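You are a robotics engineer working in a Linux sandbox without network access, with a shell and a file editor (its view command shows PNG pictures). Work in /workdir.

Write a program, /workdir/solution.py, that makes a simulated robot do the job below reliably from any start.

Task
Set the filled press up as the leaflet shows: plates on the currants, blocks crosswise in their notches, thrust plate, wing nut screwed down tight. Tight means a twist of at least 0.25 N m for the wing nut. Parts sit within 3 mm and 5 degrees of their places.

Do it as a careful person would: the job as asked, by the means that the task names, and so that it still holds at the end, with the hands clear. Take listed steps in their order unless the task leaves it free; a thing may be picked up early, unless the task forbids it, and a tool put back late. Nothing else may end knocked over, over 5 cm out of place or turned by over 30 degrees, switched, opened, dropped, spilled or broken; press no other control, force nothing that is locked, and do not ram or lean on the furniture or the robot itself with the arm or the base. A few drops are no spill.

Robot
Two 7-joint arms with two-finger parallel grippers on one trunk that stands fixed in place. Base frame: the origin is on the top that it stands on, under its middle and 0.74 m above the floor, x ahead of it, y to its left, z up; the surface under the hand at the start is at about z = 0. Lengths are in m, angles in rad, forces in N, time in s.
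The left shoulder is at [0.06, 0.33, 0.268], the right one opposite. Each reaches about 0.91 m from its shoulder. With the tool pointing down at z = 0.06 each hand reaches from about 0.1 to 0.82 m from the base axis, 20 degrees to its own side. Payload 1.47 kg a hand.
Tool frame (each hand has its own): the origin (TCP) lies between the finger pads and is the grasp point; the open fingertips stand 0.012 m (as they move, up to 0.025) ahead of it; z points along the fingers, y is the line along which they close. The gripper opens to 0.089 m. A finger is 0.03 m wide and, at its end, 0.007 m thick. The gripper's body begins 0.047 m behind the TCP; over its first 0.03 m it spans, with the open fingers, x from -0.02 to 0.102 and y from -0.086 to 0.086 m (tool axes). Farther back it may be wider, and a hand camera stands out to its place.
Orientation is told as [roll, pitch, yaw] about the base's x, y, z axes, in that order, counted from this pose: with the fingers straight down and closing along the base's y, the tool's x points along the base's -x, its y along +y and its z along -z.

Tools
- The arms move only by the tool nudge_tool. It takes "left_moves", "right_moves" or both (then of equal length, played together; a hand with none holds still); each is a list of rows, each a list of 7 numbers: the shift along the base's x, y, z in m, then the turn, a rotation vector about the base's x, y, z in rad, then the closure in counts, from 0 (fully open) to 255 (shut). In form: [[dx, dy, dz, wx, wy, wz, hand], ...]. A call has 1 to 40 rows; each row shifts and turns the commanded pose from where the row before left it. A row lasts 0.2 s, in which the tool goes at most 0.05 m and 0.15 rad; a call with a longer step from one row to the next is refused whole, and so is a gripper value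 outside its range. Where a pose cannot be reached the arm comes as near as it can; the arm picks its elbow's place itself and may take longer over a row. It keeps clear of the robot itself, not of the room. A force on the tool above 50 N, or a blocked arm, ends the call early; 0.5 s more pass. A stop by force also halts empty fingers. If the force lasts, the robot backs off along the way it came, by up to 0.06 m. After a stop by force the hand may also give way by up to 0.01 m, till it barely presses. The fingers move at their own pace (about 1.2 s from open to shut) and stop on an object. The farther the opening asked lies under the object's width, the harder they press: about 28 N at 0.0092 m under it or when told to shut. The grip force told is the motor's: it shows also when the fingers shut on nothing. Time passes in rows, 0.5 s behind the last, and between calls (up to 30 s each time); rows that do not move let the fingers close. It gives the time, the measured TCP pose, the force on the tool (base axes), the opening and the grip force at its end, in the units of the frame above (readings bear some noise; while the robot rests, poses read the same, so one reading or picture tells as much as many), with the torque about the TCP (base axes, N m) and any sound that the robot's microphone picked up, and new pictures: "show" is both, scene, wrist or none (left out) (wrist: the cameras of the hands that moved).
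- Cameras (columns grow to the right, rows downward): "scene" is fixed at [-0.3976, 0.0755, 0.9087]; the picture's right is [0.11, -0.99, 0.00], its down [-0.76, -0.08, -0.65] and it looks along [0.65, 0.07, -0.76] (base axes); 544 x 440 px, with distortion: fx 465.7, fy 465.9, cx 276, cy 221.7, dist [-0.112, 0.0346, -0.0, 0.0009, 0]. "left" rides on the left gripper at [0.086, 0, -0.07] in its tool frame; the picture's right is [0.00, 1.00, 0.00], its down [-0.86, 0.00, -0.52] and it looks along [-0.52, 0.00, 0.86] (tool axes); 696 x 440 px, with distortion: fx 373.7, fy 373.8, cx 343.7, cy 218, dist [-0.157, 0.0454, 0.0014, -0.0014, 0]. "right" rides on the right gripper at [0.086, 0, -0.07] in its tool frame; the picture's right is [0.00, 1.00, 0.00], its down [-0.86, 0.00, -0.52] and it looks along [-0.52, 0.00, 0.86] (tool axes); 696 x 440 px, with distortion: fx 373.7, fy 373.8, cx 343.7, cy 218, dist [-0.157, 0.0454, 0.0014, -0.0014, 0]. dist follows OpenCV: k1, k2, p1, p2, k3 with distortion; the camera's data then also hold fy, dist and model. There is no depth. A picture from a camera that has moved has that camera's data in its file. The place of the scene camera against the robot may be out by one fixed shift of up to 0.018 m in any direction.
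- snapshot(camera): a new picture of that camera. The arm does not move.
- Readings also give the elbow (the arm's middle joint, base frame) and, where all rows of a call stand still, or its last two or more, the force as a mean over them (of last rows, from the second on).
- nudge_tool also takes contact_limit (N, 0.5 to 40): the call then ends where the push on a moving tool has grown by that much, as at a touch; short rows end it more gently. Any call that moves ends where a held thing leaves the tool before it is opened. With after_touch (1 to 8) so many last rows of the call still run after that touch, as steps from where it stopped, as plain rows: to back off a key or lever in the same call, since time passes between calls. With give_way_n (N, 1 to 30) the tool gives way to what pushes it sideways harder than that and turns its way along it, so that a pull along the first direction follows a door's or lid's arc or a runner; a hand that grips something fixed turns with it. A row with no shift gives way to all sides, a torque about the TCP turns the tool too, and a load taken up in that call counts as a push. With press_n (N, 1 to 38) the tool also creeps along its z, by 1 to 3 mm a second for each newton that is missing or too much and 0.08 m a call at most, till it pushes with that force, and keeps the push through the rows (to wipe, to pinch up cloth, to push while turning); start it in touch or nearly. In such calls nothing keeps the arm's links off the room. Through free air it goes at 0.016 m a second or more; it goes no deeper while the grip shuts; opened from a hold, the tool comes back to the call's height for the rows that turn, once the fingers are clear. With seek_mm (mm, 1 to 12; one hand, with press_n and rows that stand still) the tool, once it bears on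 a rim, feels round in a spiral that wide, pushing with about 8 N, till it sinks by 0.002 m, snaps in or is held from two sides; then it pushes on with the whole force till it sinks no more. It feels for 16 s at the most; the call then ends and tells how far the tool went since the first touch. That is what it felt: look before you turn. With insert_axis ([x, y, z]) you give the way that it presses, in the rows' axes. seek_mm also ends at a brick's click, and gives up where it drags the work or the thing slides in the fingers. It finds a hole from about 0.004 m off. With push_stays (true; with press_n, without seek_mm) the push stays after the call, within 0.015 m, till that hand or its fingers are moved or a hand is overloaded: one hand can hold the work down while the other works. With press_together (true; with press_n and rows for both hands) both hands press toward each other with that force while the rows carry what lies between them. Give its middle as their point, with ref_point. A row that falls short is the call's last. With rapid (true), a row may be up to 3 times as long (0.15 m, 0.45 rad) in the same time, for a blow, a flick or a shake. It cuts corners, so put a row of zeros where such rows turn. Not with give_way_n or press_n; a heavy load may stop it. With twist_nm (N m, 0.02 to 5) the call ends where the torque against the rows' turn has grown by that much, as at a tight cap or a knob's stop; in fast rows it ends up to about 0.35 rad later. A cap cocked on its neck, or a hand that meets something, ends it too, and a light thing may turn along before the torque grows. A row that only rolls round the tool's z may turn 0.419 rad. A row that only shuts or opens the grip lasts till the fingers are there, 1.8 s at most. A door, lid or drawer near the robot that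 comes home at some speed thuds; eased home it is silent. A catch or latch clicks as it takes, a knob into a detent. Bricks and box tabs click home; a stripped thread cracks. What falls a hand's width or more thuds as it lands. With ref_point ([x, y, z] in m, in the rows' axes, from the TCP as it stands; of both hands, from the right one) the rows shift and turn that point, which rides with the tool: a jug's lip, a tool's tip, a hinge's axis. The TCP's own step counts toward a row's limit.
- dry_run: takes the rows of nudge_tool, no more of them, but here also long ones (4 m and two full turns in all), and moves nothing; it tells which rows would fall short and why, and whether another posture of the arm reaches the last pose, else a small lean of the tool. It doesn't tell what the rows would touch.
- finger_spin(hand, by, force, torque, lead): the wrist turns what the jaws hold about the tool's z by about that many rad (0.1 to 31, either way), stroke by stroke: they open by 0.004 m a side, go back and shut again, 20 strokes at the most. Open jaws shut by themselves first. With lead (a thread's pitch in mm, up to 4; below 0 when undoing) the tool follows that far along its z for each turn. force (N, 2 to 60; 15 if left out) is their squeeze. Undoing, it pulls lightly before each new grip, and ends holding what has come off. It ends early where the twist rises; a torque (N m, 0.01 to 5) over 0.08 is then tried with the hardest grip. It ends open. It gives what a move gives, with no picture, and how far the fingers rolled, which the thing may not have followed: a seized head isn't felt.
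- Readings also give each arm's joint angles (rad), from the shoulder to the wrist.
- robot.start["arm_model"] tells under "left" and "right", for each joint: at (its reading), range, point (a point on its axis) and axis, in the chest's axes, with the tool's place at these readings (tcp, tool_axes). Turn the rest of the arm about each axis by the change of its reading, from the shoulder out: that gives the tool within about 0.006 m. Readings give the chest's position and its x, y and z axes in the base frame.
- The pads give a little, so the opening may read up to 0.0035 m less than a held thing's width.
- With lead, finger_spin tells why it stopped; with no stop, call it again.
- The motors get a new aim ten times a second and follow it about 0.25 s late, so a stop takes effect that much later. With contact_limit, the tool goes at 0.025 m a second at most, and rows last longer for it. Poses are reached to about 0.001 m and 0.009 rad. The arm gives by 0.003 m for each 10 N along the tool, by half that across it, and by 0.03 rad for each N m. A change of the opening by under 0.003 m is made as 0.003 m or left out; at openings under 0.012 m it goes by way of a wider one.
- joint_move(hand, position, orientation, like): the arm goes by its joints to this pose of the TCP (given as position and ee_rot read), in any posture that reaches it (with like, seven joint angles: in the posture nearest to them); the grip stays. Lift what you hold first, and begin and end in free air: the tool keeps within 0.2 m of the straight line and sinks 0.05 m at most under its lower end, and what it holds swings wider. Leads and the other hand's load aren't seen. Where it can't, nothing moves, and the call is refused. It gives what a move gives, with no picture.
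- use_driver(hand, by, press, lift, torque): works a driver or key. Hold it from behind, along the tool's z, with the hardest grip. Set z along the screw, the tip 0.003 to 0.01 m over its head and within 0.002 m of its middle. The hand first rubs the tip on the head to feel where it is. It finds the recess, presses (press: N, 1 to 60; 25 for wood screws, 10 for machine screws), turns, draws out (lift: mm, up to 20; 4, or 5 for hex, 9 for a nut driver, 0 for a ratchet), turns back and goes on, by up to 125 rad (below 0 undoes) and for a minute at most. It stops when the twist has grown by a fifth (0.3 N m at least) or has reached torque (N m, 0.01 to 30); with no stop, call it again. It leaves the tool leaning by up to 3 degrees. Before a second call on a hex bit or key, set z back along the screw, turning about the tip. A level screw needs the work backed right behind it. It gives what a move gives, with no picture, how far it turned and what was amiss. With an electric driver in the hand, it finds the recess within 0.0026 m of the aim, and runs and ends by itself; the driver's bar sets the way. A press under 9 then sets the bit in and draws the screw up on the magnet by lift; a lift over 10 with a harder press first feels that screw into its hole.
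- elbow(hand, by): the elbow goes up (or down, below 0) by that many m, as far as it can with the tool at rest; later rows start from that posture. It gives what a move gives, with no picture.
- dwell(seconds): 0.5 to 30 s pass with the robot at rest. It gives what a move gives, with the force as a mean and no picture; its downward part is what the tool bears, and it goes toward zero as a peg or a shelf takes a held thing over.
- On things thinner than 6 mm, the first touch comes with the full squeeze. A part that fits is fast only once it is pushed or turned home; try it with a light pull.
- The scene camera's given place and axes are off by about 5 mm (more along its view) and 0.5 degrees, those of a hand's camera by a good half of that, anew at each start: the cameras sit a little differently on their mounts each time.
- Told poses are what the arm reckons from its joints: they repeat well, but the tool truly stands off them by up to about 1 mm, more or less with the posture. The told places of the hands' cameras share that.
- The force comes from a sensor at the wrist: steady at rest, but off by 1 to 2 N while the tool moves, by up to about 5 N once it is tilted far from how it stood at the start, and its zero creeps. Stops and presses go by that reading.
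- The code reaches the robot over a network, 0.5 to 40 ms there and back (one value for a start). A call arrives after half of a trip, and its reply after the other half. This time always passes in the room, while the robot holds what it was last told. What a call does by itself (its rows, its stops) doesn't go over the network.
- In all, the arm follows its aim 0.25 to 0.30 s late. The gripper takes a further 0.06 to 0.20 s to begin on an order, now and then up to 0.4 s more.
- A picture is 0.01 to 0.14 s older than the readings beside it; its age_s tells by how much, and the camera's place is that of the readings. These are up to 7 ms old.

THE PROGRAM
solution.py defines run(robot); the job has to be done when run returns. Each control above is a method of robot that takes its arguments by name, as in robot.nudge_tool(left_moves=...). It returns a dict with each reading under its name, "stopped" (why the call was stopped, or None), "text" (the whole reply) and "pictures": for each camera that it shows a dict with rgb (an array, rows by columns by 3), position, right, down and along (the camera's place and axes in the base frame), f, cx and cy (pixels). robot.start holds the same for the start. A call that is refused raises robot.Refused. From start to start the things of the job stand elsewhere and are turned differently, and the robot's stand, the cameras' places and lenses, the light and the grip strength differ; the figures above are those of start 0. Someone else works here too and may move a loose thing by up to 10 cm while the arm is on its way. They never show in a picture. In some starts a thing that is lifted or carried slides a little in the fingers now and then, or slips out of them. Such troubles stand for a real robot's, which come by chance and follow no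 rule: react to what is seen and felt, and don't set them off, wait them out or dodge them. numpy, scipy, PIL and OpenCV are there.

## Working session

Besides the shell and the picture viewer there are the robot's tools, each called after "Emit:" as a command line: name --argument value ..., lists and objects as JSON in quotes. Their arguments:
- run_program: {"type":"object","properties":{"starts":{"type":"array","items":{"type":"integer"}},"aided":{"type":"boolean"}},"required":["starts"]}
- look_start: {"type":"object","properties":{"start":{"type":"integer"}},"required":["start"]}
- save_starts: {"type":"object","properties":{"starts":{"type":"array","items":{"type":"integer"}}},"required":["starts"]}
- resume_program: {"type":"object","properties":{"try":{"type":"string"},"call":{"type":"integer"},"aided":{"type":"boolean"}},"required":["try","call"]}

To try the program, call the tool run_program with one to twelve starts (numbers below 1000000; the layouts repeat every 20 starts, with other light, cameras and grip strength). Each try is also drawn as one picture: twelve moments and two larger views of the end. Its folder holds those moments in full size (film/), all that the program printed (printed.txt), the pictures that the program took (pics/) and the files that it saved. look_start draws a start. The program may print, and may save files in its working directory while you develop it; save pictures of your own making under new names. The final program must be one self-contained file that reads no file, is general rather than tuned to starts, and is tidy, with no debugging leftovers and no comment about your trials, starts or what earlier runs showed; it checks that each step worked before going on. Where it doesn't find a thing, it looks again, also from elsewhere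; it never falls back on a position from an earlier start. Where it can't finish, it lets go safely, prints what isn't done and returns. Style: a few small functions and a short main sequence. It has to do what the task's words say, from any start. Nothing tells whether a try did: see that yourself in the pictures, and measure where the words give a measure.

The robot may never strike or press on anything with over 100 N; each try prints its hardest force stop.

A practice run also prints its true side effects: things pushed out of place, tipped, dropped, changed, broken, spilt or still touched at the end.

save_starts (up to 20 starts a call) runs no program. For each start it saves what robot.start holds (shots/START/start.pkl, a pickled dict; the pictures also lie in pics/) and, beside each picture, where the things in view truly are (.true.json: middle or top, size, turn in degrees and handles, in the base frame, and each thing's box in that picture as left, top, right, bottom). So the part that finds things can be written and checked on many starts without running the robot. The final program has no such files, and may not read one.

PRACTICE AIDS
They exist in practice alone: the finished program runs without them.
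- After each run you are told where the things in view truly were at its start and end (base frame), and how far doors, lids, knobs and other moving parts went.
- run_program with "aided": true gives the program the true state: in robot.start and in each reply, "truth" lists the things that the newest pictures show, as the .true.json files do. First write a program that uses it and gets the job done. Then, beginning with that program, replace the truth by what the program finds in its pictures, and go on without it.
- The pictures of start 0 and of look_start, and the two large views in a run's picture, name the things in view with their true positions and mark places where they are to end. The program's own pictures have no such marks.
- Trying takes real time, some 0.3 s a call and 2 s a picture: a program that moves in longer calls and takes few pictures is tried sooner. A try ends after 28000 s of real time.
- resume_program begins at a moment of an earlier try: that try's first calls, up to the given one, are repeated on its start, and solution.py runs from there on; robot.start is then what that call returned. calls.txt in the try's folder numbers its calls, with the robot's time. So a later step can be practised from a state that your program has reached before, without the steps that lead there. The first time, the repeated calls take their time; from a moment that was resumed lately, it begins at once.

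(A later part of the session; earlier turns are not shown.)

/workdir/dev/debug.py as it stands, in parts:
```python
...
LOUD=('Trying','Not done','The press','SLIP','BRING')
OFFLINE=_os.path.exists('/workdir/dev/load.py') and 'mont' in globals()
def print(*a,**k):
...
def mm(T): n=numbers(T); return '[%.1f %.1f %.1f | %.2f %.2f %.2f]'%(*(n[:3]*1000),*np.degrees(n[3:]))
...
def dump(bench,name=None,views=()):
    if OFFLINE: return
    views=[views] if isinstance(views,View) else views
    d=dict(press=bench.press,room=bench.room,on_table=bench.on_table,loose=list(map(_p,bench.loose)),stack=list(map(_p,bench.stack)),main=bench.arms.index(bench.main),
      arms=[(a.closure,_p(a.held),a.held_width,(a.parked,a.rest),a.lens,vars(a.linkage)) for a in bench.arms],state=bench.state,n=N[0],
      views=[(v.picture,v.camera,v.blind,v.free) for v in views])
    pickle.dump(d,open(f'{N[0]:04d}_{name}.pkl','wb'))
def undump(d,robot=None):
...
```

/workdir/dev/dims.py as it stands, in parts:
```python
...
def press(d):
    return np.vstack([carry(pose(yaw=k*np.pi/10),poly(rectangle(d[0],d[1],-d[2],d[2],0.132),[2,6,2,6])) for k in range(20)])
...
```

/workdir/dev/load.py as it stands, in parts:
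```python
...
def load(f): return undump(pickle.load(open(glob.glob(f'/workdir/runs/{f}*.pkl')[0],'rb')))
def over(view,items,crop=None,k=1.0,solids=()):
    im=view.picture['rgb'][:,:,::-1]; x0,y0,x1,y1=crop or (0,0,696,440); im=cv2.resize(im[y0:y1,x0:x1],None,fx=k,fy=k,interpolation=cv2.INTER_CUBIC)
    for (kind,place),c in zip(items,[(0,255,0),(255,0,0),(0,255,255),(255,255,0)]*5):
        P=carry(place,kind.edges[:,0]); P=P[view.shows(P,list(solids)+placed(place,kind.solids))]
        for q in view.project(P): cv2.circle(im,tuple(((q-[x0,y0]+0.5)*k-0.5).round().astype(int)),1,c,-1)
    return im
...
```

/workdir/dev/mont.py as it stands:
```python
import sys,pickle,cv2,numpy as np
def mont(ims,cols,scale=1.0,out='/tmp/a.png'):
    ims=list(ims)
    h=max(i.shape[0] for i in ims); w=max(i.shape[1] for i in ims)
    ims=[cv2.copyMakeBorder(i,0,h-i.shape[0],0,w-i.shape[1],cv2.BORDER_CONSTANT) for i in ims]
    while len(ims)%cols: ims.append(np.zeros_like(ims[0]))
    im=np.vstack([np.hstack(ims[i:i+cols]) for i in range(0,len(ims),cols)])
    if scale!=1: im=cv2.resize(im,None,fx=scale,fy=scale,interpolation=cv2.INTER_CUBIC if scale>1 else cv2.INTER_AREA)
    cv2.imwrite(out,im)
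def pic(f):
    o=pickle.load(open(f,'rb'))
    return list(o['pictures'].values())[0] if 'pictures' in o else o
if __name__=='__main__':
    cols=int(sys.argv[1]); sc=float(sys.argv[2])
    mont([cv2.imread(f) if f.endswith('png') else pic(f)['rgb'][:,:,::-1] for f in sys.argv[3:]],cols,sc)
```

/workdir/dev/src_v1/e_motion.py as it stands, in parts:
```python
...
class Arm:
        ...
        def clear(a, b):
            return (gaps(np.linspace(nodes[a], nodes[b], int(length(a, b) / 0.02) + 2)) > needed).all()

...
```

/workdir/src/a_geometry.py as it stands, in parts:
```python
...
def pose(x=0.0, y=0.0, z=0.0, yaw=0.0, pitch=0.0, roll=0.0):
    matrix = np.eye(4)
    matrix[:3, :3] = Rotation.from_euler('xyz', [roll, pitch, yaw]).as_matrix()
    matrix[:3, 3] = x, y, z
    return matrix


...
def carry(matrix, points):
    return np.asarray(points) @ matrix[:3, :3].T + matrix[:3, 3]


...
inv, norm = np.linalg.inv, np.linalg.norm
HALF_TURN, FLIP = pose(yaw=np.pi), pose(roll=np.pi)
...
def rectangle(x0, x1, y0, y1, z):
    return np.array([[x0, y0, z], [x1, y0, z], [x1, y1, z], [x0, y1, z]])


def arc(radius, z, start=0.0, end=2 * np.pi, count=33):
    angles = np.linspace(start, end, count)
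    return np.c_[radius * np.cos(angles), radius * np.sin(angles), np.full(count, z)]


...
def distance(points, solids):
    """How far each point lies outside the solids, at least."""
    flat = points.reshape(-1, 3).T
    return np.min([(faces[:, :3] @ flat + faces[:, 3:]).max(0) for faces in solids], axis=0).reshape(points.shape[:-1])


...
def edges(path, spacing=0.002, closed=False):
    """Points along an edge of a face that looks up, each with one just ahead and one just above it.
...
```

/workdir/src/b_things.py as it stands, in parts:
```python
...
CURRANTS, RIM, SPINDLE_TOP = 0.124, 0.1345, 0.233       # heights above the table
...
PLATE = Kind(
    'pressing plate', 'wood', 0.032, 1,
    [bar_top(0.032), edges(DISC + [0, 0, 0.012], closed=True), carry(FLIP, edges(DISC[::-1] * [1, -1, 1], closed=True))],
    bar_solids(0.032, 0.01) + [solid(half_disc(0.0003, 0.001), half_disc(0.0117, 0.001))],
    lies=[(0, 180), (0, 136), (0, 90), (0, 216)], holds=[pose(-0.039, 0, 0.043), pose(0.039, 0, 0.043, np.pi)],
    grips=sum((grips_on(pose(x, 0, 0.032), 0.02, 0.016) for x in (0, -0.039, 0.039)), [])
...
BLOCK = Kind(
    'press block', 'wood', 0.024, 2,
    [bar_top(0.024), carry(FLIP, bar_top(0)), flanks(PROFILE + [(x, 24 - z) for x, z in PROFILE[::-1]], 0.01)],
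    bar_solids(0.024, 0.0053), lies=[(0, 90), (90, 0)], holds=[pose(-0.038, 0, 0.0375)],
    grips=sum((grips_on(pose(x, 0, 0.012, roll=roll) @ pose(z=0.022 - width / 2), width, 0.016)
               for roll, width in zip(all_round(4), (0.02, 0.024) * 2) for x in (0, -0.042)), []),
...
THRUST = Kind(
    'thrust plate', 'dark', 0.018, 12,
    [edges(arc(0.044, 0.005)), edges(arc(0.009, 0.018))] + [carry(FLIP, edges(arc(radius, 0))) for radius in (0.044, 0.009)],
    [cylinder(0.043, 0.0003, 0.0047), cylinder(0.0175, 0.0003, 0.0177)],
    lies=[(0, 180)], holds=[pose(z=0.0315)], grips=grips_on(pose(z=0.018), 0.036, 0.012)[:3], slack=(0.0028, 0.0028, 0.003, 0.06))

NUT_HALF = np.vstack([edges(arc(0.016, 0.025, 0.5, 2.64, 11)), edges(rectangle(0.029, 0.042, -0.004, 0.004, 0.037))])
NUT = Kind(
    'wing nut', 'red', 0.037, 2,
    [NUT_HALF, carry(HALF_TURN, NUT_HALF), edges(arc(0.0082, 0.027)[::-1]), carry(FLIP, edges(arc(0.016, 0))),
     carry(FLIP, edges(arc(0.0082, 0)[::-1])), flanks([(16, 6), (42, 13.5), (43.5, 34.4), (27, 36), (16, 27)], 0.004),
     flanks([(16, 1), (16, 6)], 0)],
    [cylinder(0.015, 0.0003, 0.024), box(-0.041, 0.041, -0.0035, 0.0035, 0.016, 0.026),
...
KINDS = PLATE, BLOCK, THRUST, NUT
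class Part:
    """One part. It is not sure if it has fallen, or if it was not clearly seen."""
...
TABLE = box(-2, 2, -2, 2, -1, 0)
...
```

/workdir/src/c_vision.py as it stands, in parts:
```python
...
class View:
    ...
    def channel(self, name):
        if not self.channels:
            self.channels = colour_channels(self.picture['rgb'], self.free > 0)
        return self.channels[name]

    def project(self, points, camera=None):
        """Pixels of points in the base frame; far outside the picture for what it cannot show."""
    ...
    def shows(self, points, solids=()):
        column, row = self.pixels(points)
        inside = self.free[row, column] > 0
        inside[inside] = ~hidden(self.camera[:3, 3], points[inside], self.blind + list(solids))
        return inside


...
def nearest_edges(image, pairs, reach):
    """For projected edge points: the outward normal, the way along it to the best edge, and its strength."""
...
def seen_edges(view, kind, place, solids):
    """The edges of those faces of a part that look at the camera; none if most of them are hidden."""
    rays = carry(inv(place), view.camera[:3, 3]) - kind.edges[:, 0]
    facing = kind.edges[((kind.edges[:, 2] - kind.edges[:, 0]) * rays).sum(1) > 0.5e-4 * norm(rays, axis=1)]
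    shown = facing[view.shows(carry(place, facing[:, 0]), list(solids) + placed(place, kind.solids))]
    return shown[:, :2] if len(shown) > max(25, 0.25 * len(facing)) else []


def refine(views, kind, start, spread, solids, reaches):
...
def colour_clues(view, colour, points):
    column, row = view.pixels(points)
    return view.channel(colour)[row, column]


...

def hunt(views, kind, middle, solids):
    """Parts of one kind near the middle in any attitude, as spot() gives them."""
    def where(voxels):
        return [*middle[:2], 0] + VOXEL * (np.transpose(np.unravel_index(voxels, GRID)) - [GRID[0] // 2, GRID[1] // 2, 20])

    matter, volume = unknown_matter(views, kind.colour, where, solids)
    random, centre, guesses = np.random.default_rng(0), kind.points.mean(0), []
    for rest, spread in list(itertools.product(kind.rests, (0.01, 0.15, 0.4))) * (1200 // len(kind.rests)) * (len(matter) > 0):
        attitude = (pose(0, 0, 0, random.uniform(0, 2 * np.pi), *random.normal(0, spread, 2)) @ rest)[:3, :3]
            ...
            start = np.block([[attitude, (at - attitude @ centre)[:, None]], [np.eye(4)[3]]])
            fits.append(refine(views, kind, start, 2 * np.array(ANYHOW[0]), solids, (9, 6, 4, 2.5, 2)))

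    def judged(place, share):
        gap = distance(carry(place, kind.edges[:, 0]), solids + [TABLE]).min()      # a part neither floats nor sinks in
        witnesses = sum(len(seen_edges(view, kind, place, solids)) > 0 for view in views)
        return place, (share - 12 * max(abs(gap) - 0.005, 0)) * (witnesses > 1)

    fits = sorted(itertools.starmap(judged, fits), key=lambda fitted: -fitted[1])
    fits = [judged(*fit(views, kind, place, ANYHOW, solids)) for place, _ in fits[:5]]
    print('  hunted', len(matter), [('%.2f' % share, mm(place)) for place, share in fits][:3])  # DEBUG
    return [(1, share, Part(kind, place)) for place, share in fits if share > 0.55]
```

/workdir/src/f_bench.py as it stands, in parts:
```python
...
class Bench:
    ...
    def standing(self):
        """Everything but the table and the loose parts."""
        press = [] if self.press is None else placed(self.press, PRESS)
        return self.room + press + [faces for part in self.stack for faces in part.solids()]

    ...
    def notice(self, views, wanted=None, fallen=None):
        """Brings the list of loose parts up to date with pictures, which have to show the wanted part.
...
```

View /tmp/a.png

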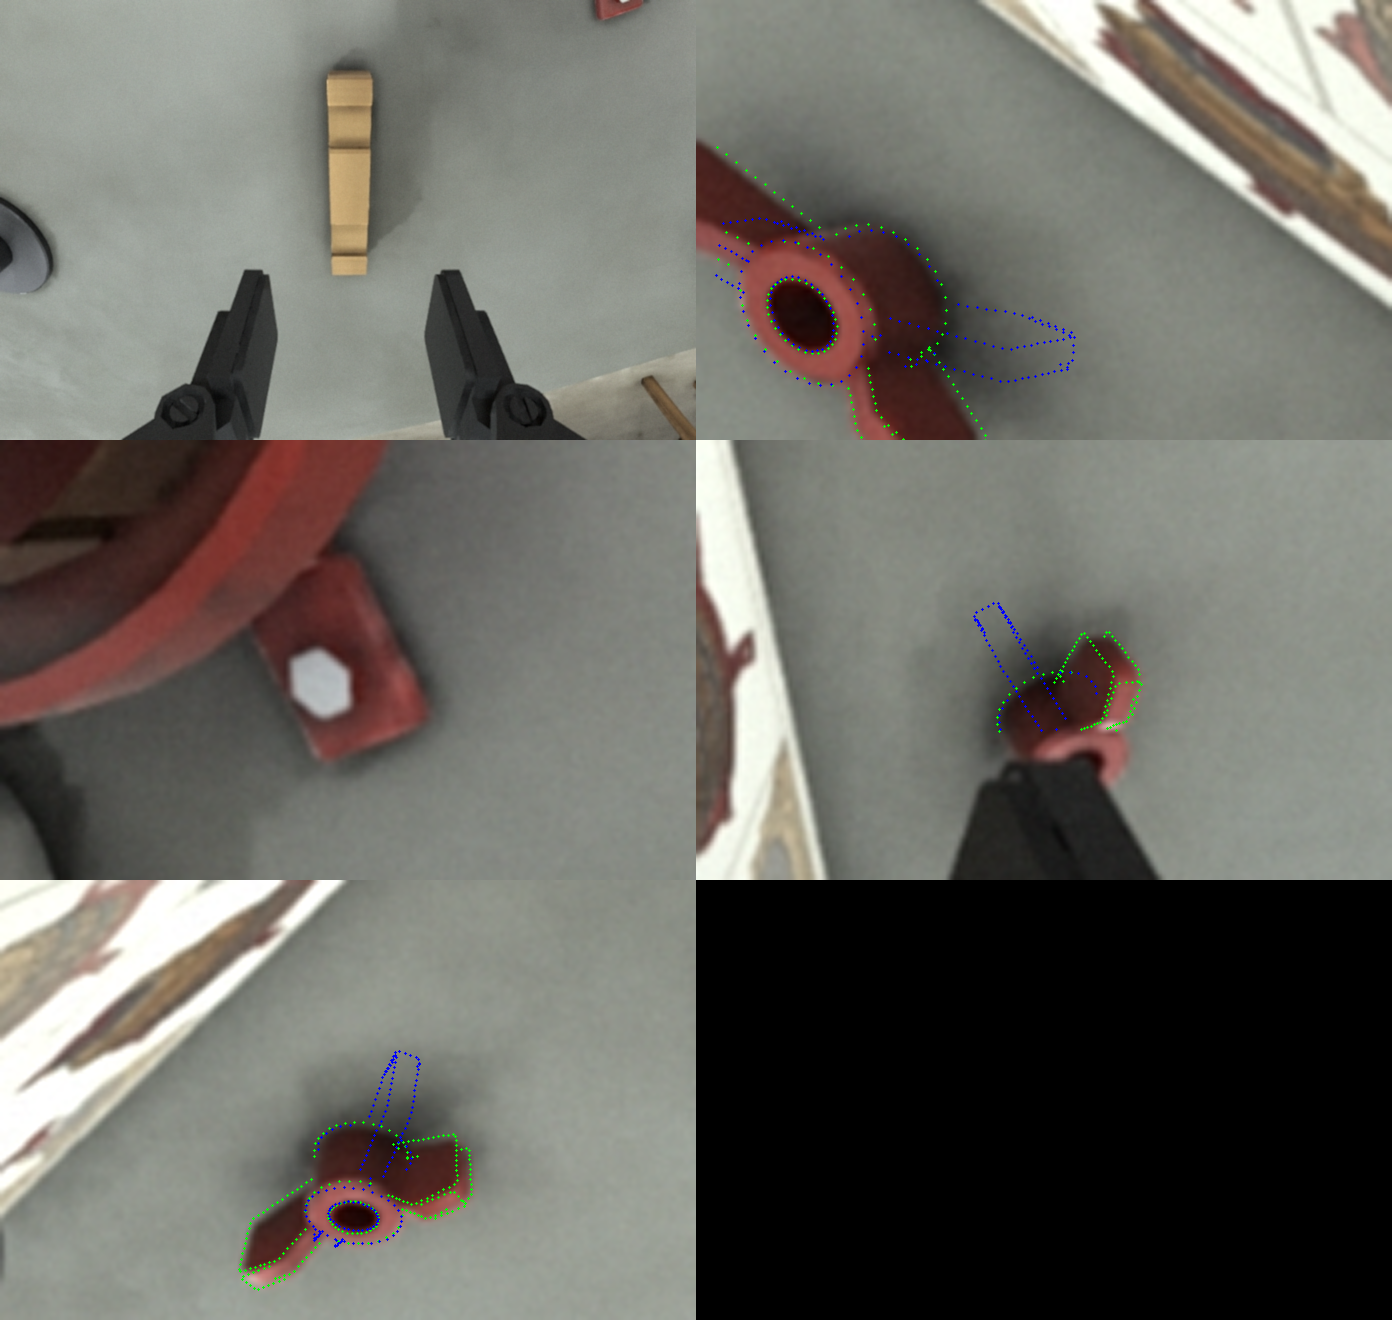

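```bash
cd /workdir && python3 - <<'E'
p='src/b_things.py'; s=open(p).read()
s=s.replace("""NUT_HALF = np.vstack([edges(arc(0.016, 0.025, 0.5, 2.64, 11)), edges(rectangle(0.029, 0.042, -0.004, 0.004, 0.037))])
""","""NUT_HALF = np.vstack([edges(arc(0.016, 0.025, 0.5, 2.64, 11)), edges(rectangle(0.029, 0.042, -0.004, 0.004, 0.037)),
                      carry(pose(0.016, 0, 0.006, pitch=-0.28) @ FLIP, edges(rectangle(0, 0.027, -0.004, 0.004, 0)[[2, 3]])),
                      carry(pose(0.016, 0, 0.006, pitch=-0.28) @ FLIP, edges(rectangle(0, 0.027, -0.004, 0.004, 0)[:3]))])
""")
s=s.replace("""                      carry(pose(0.016, 0, 0.006, pitch=-0.28) @ FLIP, edges(rectangle(0, 0.027, -0.004, 0.004, 0)[[2, 3]])),
                      carry(pose(0.016, 0, 0.006, pitch=-0.28) @ FLIP, edges(rectangle(0, 0.027, -0.004, 0.004, 0)[:3]))])
""","""                      carry(pose(0.016, 0, 0.006, pitch=-0.28) @ FLIP, edges(rectangle(0, 0.027, -0.004, 0.004, 0)))])
""")
open(p,'w').write(s)
E
cat > /tmp/t13.py <<'E'
exec(open('/workdir/dev/load.py').read())
import warnings; warnings.simplefilter('ignore')
src=open('/workdir/src/c_vision.py').read(); src=src[src.index('def hunt'):]
src=src.replace("    fits = sorted(itertools.starmap(judged","    KEEP.append((list(fits),solids))\n    fits = sorted(itertools.starmap(judged").replace("fits[:5]]","fits[:8]]; KEEP.append(list(fits))")
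KEEP=[]; exec(src)
F=sorted(glob.glob('/workdir/runs/020_start*/*_drop.pkl'))+[f'/workdir/runs/021_start17/{n:04d}_examine.pkl' for n in (327,346,355,374,402,430,451,498,517)]+[f'/workdir/runs/021_start16/{n:04d}_examine.pkl' for n in (425,455,514,567,147,176,203,224,268,293,359)]
print=lambda *a,**k:0; P=builtins.print
MID={PLATE:[0,0.003,0.016],BLOCK:[0,0,0.012],THRUST:[0,0,0.009],NUT:[0,0,0.018]}
for f in F[int(sys.argv[1])::2]:
    b=undump(pickle.load(open(f,'rb'))); KEEP.clear()
    if 'drop' in f:
        k,point,at,seen=b.state['drop']; kind=KINDS[k]
        T=np.array(list({tuple(np.round(t['centre'],3)) for s in seen for t in s if t['name']==kind.name})).reshape(-1,3)
        fallen=Part(kind,pose(*point),False)
    else:
        n=int(f[-16:-12]); un=[p for p in b.loose if not p.sure]
        if '17/' in f: kind=NUT; fallen=un[0] if un else Part(NUT,b.press@pose(z=RIM)); T=np.array([b.press[:3,3]+[0,0,0.244]])
        elif n>400:
            kind=NUT; T=np.array([[.674,.436,.018],[.4335,.471,.018],[.4345,.468,.018]]); fallen=un[0] if un else Part(NUT,pose(.6,.35) if n==455 else b.press@pose(z=RIM))
        else: fallen=un[0]; kind=BLOCK; T=np.array([[.0893,-.1683,.012],[.2774,-.0415,.012],[.1322,-.1503,.012],[.1331,-.1472,.012],[.1845,.3485,.012],[.1118,.1918,.012],[.355,.4315,.012],[.359,-.005,.012]])
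    b.notice(b.views,fallen=fallen)
    pickle.dump((f,KINDS.index(kind),T,list(KEEP)),open('/tmp/h_'+f.split('start')[1].replace('/','_'),'wb')); P(f,flush=True)
E
rm -f /tmp/h_*; export OMP_NUM_THREADS=1; (python3 /tmp/t13.py 0 > /tmp/o1.txt 2>&1 & python3 /tmp/t13.py 1 > /tmp/o2.txt 2>&1; wait); tail -n3 /tmp/o1.txt /tmp/o2.txt
```

```text
Still running in the background as job /tmp/bash_jobs.1000/c8756005deaf (pid 6291).
```

```bash
cd /workdir && tail -n2 /tmp/o1.txt /tmp/o2.txt; cat > /tmp/t14.py <<'E'
exec(open('/workdir/dev/load.py').read())
import warnings; warnings.simplefilter('ignore')
MID={PLATE:[0,0.003,0.016],BLOCK:[0,0,0.012],THRUST:[0,0,0.009],NUT:[0,0,0.018]}
R=[]
for h in sorted(glob.glob('/tmp/h_*'))[int(sys.argv[1])::2]:
    f,k,T,((raw,solids),fits)=pickle.load(open(h,'rb')); kind=KINDS[k]; b=undump(pickle.load(open(f,'rb'))); views=b.views
    for place,judged in fits:
        err=min([norm(carry(place,MID[kind])-t) for t in T]+[1])
        n=[len(seen_edges(v,kind,place,solids)) for v in views]
        if sum(a>0 for a in n)<2: continue
        joint=refine(views,kind,place,[1e-6]*6,solids,(2,))[1]
        each=np.average([refine([v],kind,place,[0.001]*3+[0.005]*3,solids,(3,2))[1] for v in views],weights=n)
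        pts=carry(place,kind.edges[:,0]); pts=0.93*pts+0.07*pts.mean(0)
        sh=[v.shows(pts,solids) for v in views]
        col=np.concatenate([colour_clues(v,kind.colour,pts)[s] for v,s in zip(views,sh)]).mean()
        gap=distance(carry(place,kind.edges[:,0]),solids+[TABLE]).min()
        R.append((h[7:-4],kind.name[:7],err,judged,joint,each,col,gap,place))
pickle.dump(R,open(f'/tmp/R{sys.argv[1]}.pkl','wb'))
E
export OMP_NUM_THREADS=1; (python3 /tmp/t14.py 0 & python3 /tmp/t14.py 1; wait); cat > /tmp/t15.py <<'E'
exec(open('/workdir/dev/load.py').read())
R=sum((pickle.load(open(f'/tmp/R{i}.pkl','rb')) for i in (0,1)),[]); R.sort(key=lambda r:(r[1],r[0],-r[3]))
seen=[]
for r in R:
    if r[4]<0.42 : continue
    if any(s[0]==r[0] and norm((s[8]-r[8])[:3,3])<0.004 and abs(s[8][2,2]-r[8][2,2])<0.2 for s in seen): continue
    seen.append(r); print('%-20s %-7s %s err %3.0f judged %.2f joint %.2f each %.2f col %.2f gap %5.1f'%(r[0][:20],r[1],'T' if r[2]<0.007 else '-',r[2]*1000,*r[3:7],r[7]*1000),'z %.0f up %.2f'%(r[8][2,3]*1000,r[8][2,2]))
E
python3 /tmp/t15.py
```

```text
==> /tmp/o1.txt <==
/workdir/runs/021_start16/0224_examine.pkl
/workdir/runs/021_start16/0293_examine.pkl

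==> /tmp/o2.txt <==
/workdir/runs/021_start16/0268_examine.pkl
/workdir/runs/021_start16/0359_examine.pkl
0_0087_drop          press b T err   1 judged 0.83 joint 0.83 each 0.83 col 0.99 gap  -0.6 z -0 up 1.00
0_0087_drop          press b - err 185 judged 0.47 joint 0.49 each 0.50 col 0.97 gap  -7.3 z 145 up -0.09
0_0159_drop          press b - err 1000 judged 0.83 joint 0.81 each 0.82 col 0.93 gap  -0.3 z 1 up 1.00
0_0159_drop          press b - err 1000 judged 0.47 joint 0.46 each 0.47 col 0.92 gap  -1.7 z 9 up 0.40
0_0159_drop          press b - err 1000 judged 0.43 joint 0.43 each 0.44 col 0.99 gap  -5.0 z 132 up 1.00
10_0130_drop         press b T err   1 judged 0.89 joint 0.89 each 0.97 col 0.98 gap  -0.4 z 179 up 0.01
10_0130_drop         press b T err   1 judged 0.88 joint 0.87 each 0.97 col 0.98 gap  -0.4 z 179 up -0.00
10_0130_drop         press b T err   1 judged 0.81 joint 0.81 each 0.81 col 0.90 gap  -0.2 z -0 up 1.00
10_0212_drop         press b - err 1000 judged 0.84 joint 0.72 each 0.77 col 0.96 gap  -0.5 z 0 up 1.00
10_0212_drop         press b - err 1000 judged 0.73 joint 0.79 each 0.77 col 0.99 gap -12.0 z 5 up 1.00
10_0212_drop         press b - err 1000 judged 0.51 joint 0.57 each 0.56 col 0.71 gap -12.2 z 15 up 0.99
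12_0118_drop         press b T err   1 judged 0.94 joint 0.93 each 0.93 col 0.91 gap  -0.1 z 10 up 0.00
12_0118_drop         press b T err   1 judged 0.94 joint 0.93 each 0.93 col 0.91 gap   0.0 z 10 up -0.00
12_0118_drop         press b T err   2 judged 0.85 joint 0.85 each 0.85 col 0.87 gap  -0.6 z 1 up 1.00
12_0118_drop         press b - err  35 judged 0.59 joint 0.59 each 0.60 col 0.68 gap  -0.9 z 25 up 1.00
12_0180_drop         press b - err 1000 judged 0.91 joint 0.91 each 0.92 col 0.93 gap  -0.2 z 10 up 0.01
12_0180_drop         press b - err 1000 judged 0.86 joint 0.72 each 0.75 col 0.70 gap  -3.3 z -3 up 1.00
12_0180_drop         press b - err 1000 judged 0.83 joint 0.84 each 0.84 col 0.95 gap  -0.4 z 0 up 1.00
12_0180_drop         press b - err 1000 judged 0.46 joint 0.45 each 0.47 col 0.97 gap  -5.4 z 142 up 0.25
12_0180_drop         press b - err 1000 judged 0.45 joint 0.46 each 0.48 col 0.97 gap  -1.7 z 144 up 0.16
1_0193_drop          press b - err 1000 judged 0.84 joint 0.83 each 0.83 col 0.86 gap  -1.6 z 2 up 1.00
1_0193_drop          press b - err 1000 judged 0.83 joint 0.79 each 0.80 col 0.83 gap  -2.4 z -2 up 1.00
1_0215_drop          press b - err 1000 judged 0.90 joint 0.77 each 0.81 col 0.88 gap  -0.5 z 10 up -0.03
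1_0215_drop          press b - err 1000 judged 0.90 joint 0.77 each 0.81 col 0.88 gap  -0.5 z 10 up 0.03
1_0215_drop          press b - err 1000 judged 0.87 joint 0.86 each 0.84 col 0.97 gap  -0.4 z 0 up 1.00
1_0215_drop          press b - err 1000 judged 0.58 joint 0.52 each 0.50 col 0.68 gap  -8.9 z 15 up 0.99
3_0127_drop          press b T err   1 judged 0.94 joint 0.93 each 0.94 col 0.90 gap  -0.7 z 10 up -0.01
3_0127_drop          press b T err   1 judged 0.94 joint 0.93 each 0.94 col 0.90 gap  -0.7 z 9 up 0.01
5_0190_drop          press b T err   0 judged 0.92 joint 0.92 each 0.93 col 0.97 gap  -2.5 z 194 up 0.01
5_0190_drop          press b T err   0 judged 0.92 joint 0.92 each 0.92 col 0.97 gap  -2.5 z 194 up -0.01
5_0190_drop          press b T err   2 judged 0.71 joint 0.71 each 0.76 col 0.90 gap   0.7 z 2 up 1.00
6_0172_drop          press b T err   1 judged 0.94 joint 0.94 each 0.94 col 0.99 gap   0.6 z 196 up -0.34
6_0172_drop          press b T err   1 judged 0.94 joint 0.94 each 0.94 col 0.99 gap   0.6 z 187 up 0.34
6_0172_drop          press b T err   1 judged 0.75 joint 0.71 each 0.71 col 0.91 gap  -0.0 z 0 up 1.00
7_0086_drop          press b T err   1 judged 0.88 joint 0.88 each 0.88 col 0.98 gap   0.0 z 161 up 0.24
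7_0086_drop          press b T err   1 judged 0.88 joint 0.88 each 0.88 col 0.98 gap   0.0 z 166 up -0.24
7_0086_drop          press b T err   1 judged 0.85 joint 0.85 each 0.85 col 0.95 gap   0.1 z 0 up 1.00
7_0238_drop          press b T err   2 judged 1.00 joint 1.00 each 1.00 col 0.86 gap   1.3 z 11 up 0.01
7_0238_drop          press b T err   2 judged 1.00 joint 0.99 each 1.00 col 0.86 gap   1.3 z 12 up -0.01
7_0238_drop          press b T err   1 judged 0.86 joint 0.87 each 0.87 col 0.99 gap   0.4 z 167 up -0.25
7_0238_drop          press b T err   1 judged 0.86 joint 0.87 each 0.87 col 0.99 gap   0.4 z 161 up 0.25
8_0130_drop          press b T err   1 judged 0.87 joint 0.87 each 0.85 col 0.99 gap  -0.6 z 169 up 0.97
8_0130_drop          press b T err   1 judged 0.83 joint 0.83 each 0.83 col 0.94 gap  -1.1 z -1 up 1.00
8_0130_drop          press b T err   0 judged 0.83 joint 0.83 each 0.83 col 0.92 gap  -0.3 z 0 up 1.00
9_0117_drop          press b - err 239 judged 0.42 joint 0.42 each 0.42 col 0.96 gap  -5.6 z 139 up -0.14
9_0197_drop          press b - err 1000 judged 0.76 joint 0.95 each 0.97 col 0.89 gap -20.7 z 11 up -0.00
9_0197_drop          press b - err 1000 judged 0.75 joint 0.95 each 0.96 col 0.89 gap -20.7 z 11 up 0.00
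9_0197_drop          press b - err 1000 judged 0.66 joint 0.66 each 0.79 col 0.93 gap   0.9 z 1 up 1.00
1_0045_drop          pressin T err   1 judged 0.67 joint 0.67 each 0.71 col 1.00 gap  -0.4 z 134 up 0.99
1_0045_drop          pressin - err  19 judged 0.53 joint 0.67 each 0.70 col 1.00 gap -15.8 z 146 up -0.99
1_0066_drop          pressin T err   2 judged 0.80 joint 0.80 each 0.80 col 1.00 gap   0.2 z 30 up -0.72
1_0066_drop          pressin T err   2 judged 0.71 joint 0.72 each 0.74 col 0.98 gap  -0.5 z 135 up 0.99
1_0066_drop          pressin - err  18 judged 0.65 joint 0.75 each 0.76 col 0.99 gap -14.5 z 147 up -0.99
3_0065_drop          pressin T err   2 judged 0.97 joint 0.97 each 0.97 col 1.00 gap   0.2 z 33 up -0.99
3_0065_drop          pressin T err   4 judged 0.81 joint 0.79 each 0.81 col 0.99 gap  -5.2 z 29 up -1.00
10_0190_drop         thrust  - err 1000 judged 0.78 joint 0.77 each 0.77 col 0.78 gap   1.3 z 19 up -1.00
10_0190_drop         thrust  - err 1000 judged 0.58 joint 0.56 each 0.55 col 0.84 gap   3.6 z 14 up 0.97
12_0160_drop         thrust  - err 1000 judged 0.87 joint 0.87 each 0.87 col 0.43 gap   0.4 z 18 up -1.00
12_0160_drop         thrust  - err 1000 judged 0.67 joint 0.77 each 0.76 col 0.42 gap  13.3 z 14 up 1.00
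12_0160_drop         thrust  - err 1000 judged 0.63 joint 0.63 each 0.68 col 0.64 gap  -2.6 z 8 up 0.97
5_0243_drop          thrust  T err   2 judged 0.89 joint 0.89 each 0.89 col 0.58 gap   1.6 z 20 up -1.00
5_0243_drop          thrust  - err  15 judged 0.70 joint 0.70 each 0.68 col 0.67 gap   4.8 z 14 up 0.98
9_0177_drop          thrust  T err   2 judged 0.87 joint 0.65 each 0.70 col 0.80 gap  -2.0 z 2 up 1.00
9_0177_drop          thrust  - err  13 judged 0.66 joint 0.77 each 0.82 col 0.81 gap -13.3 z 5 up -1.00
0_0118_drop          wing nu - err 405 judged 0.65 joint 0.81 each 0.77 col 0.45 gap -18.9 z 62 up -0.34
0_0118_drop          wing nu - err 391 judged 0.54 joint 0.54 each 0.54 col 0.41 gap -15.4 z 86 up -0.30
0_0118_drop          wing nu - err 381 judged 0.53 joint 0.67 each 0.68 col 0.58 gap -18.5 z 69 up -0.32
0_0118_drop          wing nu - err 417 judged 0.51 joint 0.56 each 0.62 col 0.65 gap -17.0 z 75 up -0.31
0_0118_drop          wing nu - err 453 judged 0.50 joint 0.66 each 0.66 col 0.25 gap -23.1 z 68 up -0.30
0_0118_drop          wing nu - err 412 judged 0.40 joint 0.51 each 0.55 col 0.60 gap -17.1 z 80 up -0.31
0_0118_drop          wing nu - err 404 judged 0.38 joint 0.47 each 0.49 col 0.65 gap -16.7 z 72 up -0.55
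10_0168_drop         wing nu T err   2 judged 0.75 joint 0.71 each 0.74 col 0.76 gap  -1.6 z 14 up 0.07
12_0140_drop         wing nu T err   2 judged 0.86 joint 0.85 each 0.86 col 0.74 gap  -4.9 z 18 up -0.21
12_0140_drop         wing nu - err  20 judged 0.47 joint 0.47 each 0.50 col 0.57 gap   6.9 z 36 up -0.18
16_0425_examine      wing nu - err 353 judged 0.44 joint 0.56 each 0.53 col 0.44 gap -17.2 z 85 up -0.35
16_0455_examine      wing nu T err   1 judged 0.83 joint 0.67 each 0.67 col 0.68 gap  -2.1 z -1 up 1.00
16_0455_examine      wing nu T err   3 judged 0.81 joint 0.67 each 0.64 col 0.57 gap  -4.2 z 1 up 0.95
16_0455_examine      wing nu T err   6 judged 0.68 joint 0.68 each 0.68 col 0.62 gap  -5.3 z -4 up 1.00
16_0514_examine      wing nu - err  11 judged 0.47 joint 0.55 each 0.57 col 0.59 gap -12.2 z 25 up -1.00
17_0327_examine      wing nu T err   1 judged 0.58 joint 0.57 each 0.57 col 0.57 gap  -1.0 z 225 up 1.00
17_0327_examine      wing nu - err 163 judged 0.41 joint 0.47 each 0.45 col 0.39 gap -14.4 z 106 up -0.02
17_0346_examine      wing nu - err 186 judged 0.62 joint 0.66 each 0.71 col 0.33 gap -16.2 z 85 up -0.27
17_0346_examine      wing nu T err   0 judged 0.56 joint 0.56 each 0.57 col 0.78 gap  -1.2 z 226 up 1.00
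17_0346_examine      wing nu - err 237 judged 0.55 joint 0.50 each 0.53 col 0.33 gap  -5.0 z 87 up 0.32
17_0355_examine      wing nu T err   0 judged 0.60 joint 0.59 each 0.61 col 0.83 gap  -1.1 z 226 up 1.00
17_0374_examine      wing nu - err 188 judged 0.62 joint 0.72 each 0.73 col 0.33 gap -16.9 z 83 up -0.29
17_0402_examine      wing nu T err   0 judged 0.60 joint 0.60 each 0.62 col 0.76 gap  -1.5 z 226 up 1.00
17_0402_examine      wing nu - err 186 judged 0.53 joint 0.62 each 0.64 col 0.35 gap -17.6 z 85 up -0.23
17_0430_examine      wing nu T err   1 judged 0.64 joint 0.62 each 0.64 col 0.79 gap  -1.0 z 225 up 1.00
17_0430_examine      wing nu - err 181 judged 0.48 joint 0.60 each 0.61 col 0.56 gap -15.6 z 88 up -0.29
17_0451_examine      wing nu T err   1 judged 0.66 joint 0.64 each 0.67 col 0.78 gap  -1.2 z 225 up 1.00
17_0498_examine      wing nu - err 184 judged 0.64 joint 0.75 each 0.70 col 0.31 gap -13.6 z 85 up -0.15
17_0498_examine      wing nu T err   0 judged 0.58 joint 0.58 each 0.57 col 0.79 gap  -0.9 z 226 up 1.00
17_0498_examine      wing nu - err 181 judged 0.42 joint 0.55 each 0.57 col 0.56 gap -17.1 z 88 up -0.27
17_0517_examine      wing nu - err 198 judged 0.61 joint 0.65 each 0.67 col 0.50 gap -15.7 z 70 up -0.33
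17_0517_examine      wing nu T err   0 judged 0.59 joint 0.57 each 0.57 col 0.76 gap  -1.4 z 226 up 1.00
1_0090_drop          wing nu T err   1 judged 0.90 joint 0.78 each 0.77 col 0.67 gap  -0.4 z 15 up 0.02
3_0086_drop          wing nu - err 1000 judged 0.54 joint 0.50 each 0.53 col 0.76 gap  -3.1 z 138 up 0.18
3_0086_drop          wing nu - err 1000 judged 0.47 joint 0.49 each 0.50 col 0.75 gap  -1.5 z 138 up 0.20
3_0086_drop          wing nu - err 1000 judged 0.46 joint 0.50 each 0.53 col 0.72 gap  -9.4 z 153 up -1.00
3_0086_drop          wing nu - err 1000 judged 0.46 joint 0.46 each 0.48 col 0.73 gap  -6.2 z 155 up -0.85
3_0086_drop          wing nu - err 1000 judged 0.45 joint 0.45 each 0.47 col 0.68 gap  -5.2 z 145 up -0.05
3_0086_drop          wing nu - err 1000 judged 0.44 joint 0.50 each 0.52 col 0.70 gap -12.8 z 129 up -0.08
3_0086_drop          wing nu - err 1000 judged 0.43 joint 0.44 each 0.48 col 0.72 gap   1.2 z 157 up -0.71
3_0086_drop          wing nu - err 1000 judged 0.39 joint 0.53 each 0.50 col 0.69 gap -16.0 z 132 up -0.36
5_0211_drop          wing nu T err   3 judged 0.89 joint 0.74 each 0.75 col 0.66 gap  -0.1 z 18 up -0.08
5_0211_drop          wing nu T err   6 judged 0.84 joint 0.72 each 0.73 col 0.67 gap  -5.4 z 15 up -0.12
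5_0211_drop          wing nu - err   9 judged 0.67 joint 0.66 each 0.69 col 0.69 gap  -1.6 z 19 up -0.22
5_0211_drop          wing nu - err  18 judged 0.65 joint 0.57 each 0.56 col 0.50 gap  -6.3 z 10 up 0.12
5_0211_drop          wing nu - err  23 judged 0.42 joint 0.45 each 0.41 col 0.49 gap  -9.3 z 37 up -0.62
6_0193_drop          wing nu - err 206 judged 0.52 joint 0.65 each 0.68 col 0.54 gap -17.5 z 68 up -0.35
6_0193_drop          wing nu - err 248 judged 0.45 joint 0.50 each 0.54 col 0.60 gap -15.9 z 74 up -0.31
6_0193_drop          wing nu - err 234 judged 0.39 joint 0.49 each 0.54 col 0.68 gap -15.9 z 73 up -0.26
6_0193_drop          wing nu - err 238 judged 0.38 joint 0.54 each 0.55 col 0.55 gap -16.8 z 81 up -0.30
7_0140_drop          wing nu T err   2 judged 0.92 joint 0.91 each 0.94 col 0.78 gap  -1.4 z 15 up -0.04
8_0152_drop          wing nu - err 317 judged 0.51 joint 0.62 each 0.68 col 0.42 gap -18.3 z 87 up -0.35
9_0157_drop          wing nu - err 487 judged 0.62 joint 0.74 each 0.76 col 0.66 gap -19.6 z 75 up -0.27
9_0157_drop          wing nu - err 489 judged 0.41 joint 0.47 each 0.53 col 0.46 gap -16.2 z 85 up -0.25
9_0157_drop          wing nu - err 477 judged 0.39 joint 0.46 each 0.49 col 0.48 gap -15.8 z 84 up -0.22
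9_0157_drop          wing nu - err 464 judged 0.30 joint 0.51 each 0.46 col 0.22 gap -17.2 z 70 up -0.28
```

```bash
cd /workdir && cat > /tmp/t12.py <<'E'
exec(open('/workdir/dev/load.py').read())
R=sum((pickle.load(open(f'/tmp/R{i}.pkl','rb')) for i in (0,1)),[])
ims=[]
for name in ('17_0355_examine','17_0498_examine'):
    r=max([r for r in R if r[0]==name and r[2]<0.007],key=lambda r:r[3]); b=load('021_start17/'+name[3:9]); place=r[8]
    for v in b.views:
        c=v.project(place[:3,3]+[0,0,0.018]).astype(int); x0=int(np.clip(c[0]-150,0,696-300)); y0=int(np.clip(c[1]-90,0,440-180))
        im=over(v,[],(x0,y0,x0+300,y0+180),2.2); P=seen_edges(v,NUT,place,b.standing())
        if len(P):
            px=v.project(carry(place,P)); n,w,s=nearest_edges(v.channel('red edge'),px,2)
            for q,ok in zip(px[:,0],(abs(w)<0.9)&(s>0.012)): cv2.circle(im,tuple(((q-[x0,y0]+0.5)*2.2-0.5).round().astype(int)),1,(0,255,0) if ok else (255,0,0),-1)
        ims.append(im)
mont(ims,2,1)
E
python3 /tmp/t12.py
```

```text
(no output)
```

View /tmp/a.png

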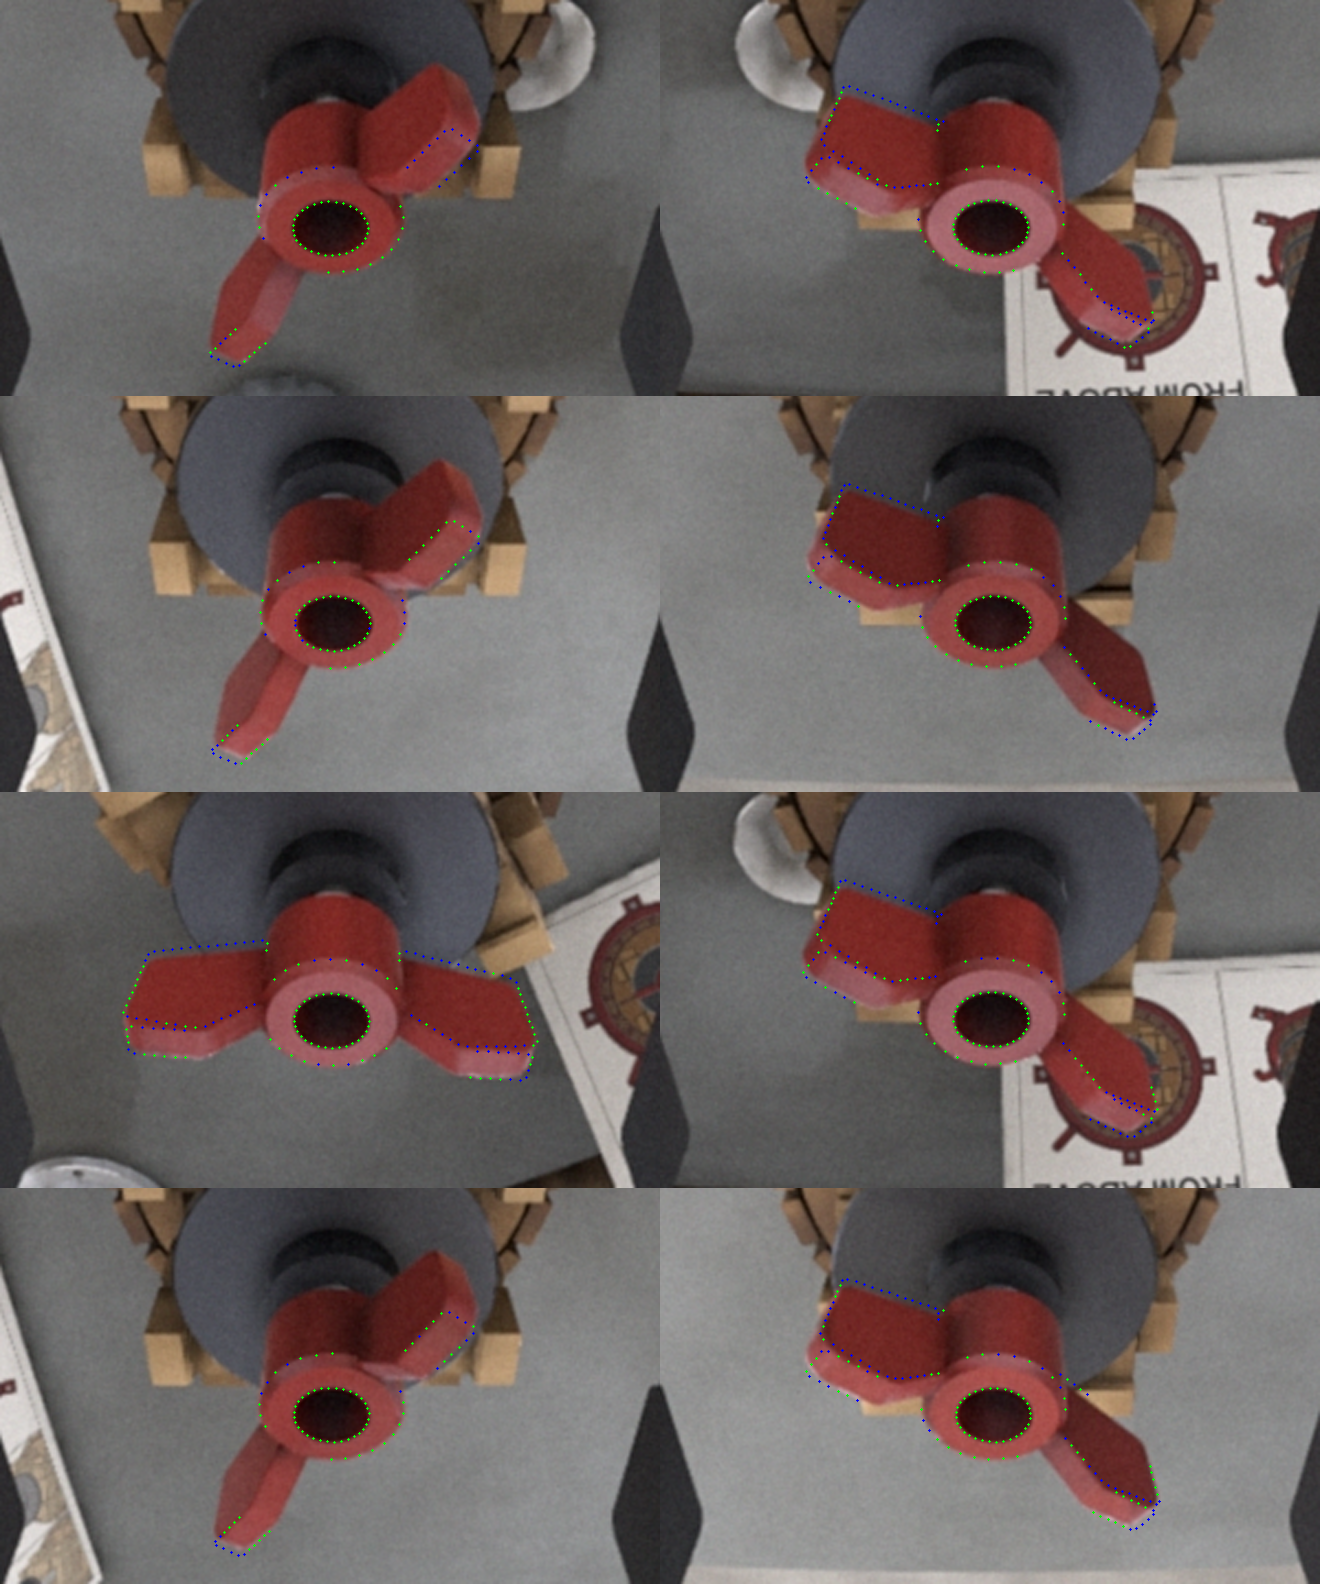

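```bash
cd /workdir && cat > /tmp/t12.py <<'E'
exec(open('/workdir/dev/load.py').read())
R=sum((pickle.load(open(f'/tmp/R{i}.pkl','rb')) for i in (0,1)),[])
ims=[]
name='17_0498_examine'
r=max([r for r in R if r[0]==name and r[2]<0.007],key=lambda r:r[3]); b=load('021_start17/'+name[3:9]); place=r[8]; print(mm(place))
for v in b.views[:2]:
    c=v.project(place[:3,3]+[0,0,0.022]).astype(int); x0=int(c[0]-105); y0=int(c[1]-45)
    ims.append(over(v,[],(x0,y0,x0+210,y0+110),6.5))
mont(ims,1,1)
E
python3 /tmp/t12.py
```

```text
[450.2 -40.5 226.0 | -35.40 -0.30 0.40]
```

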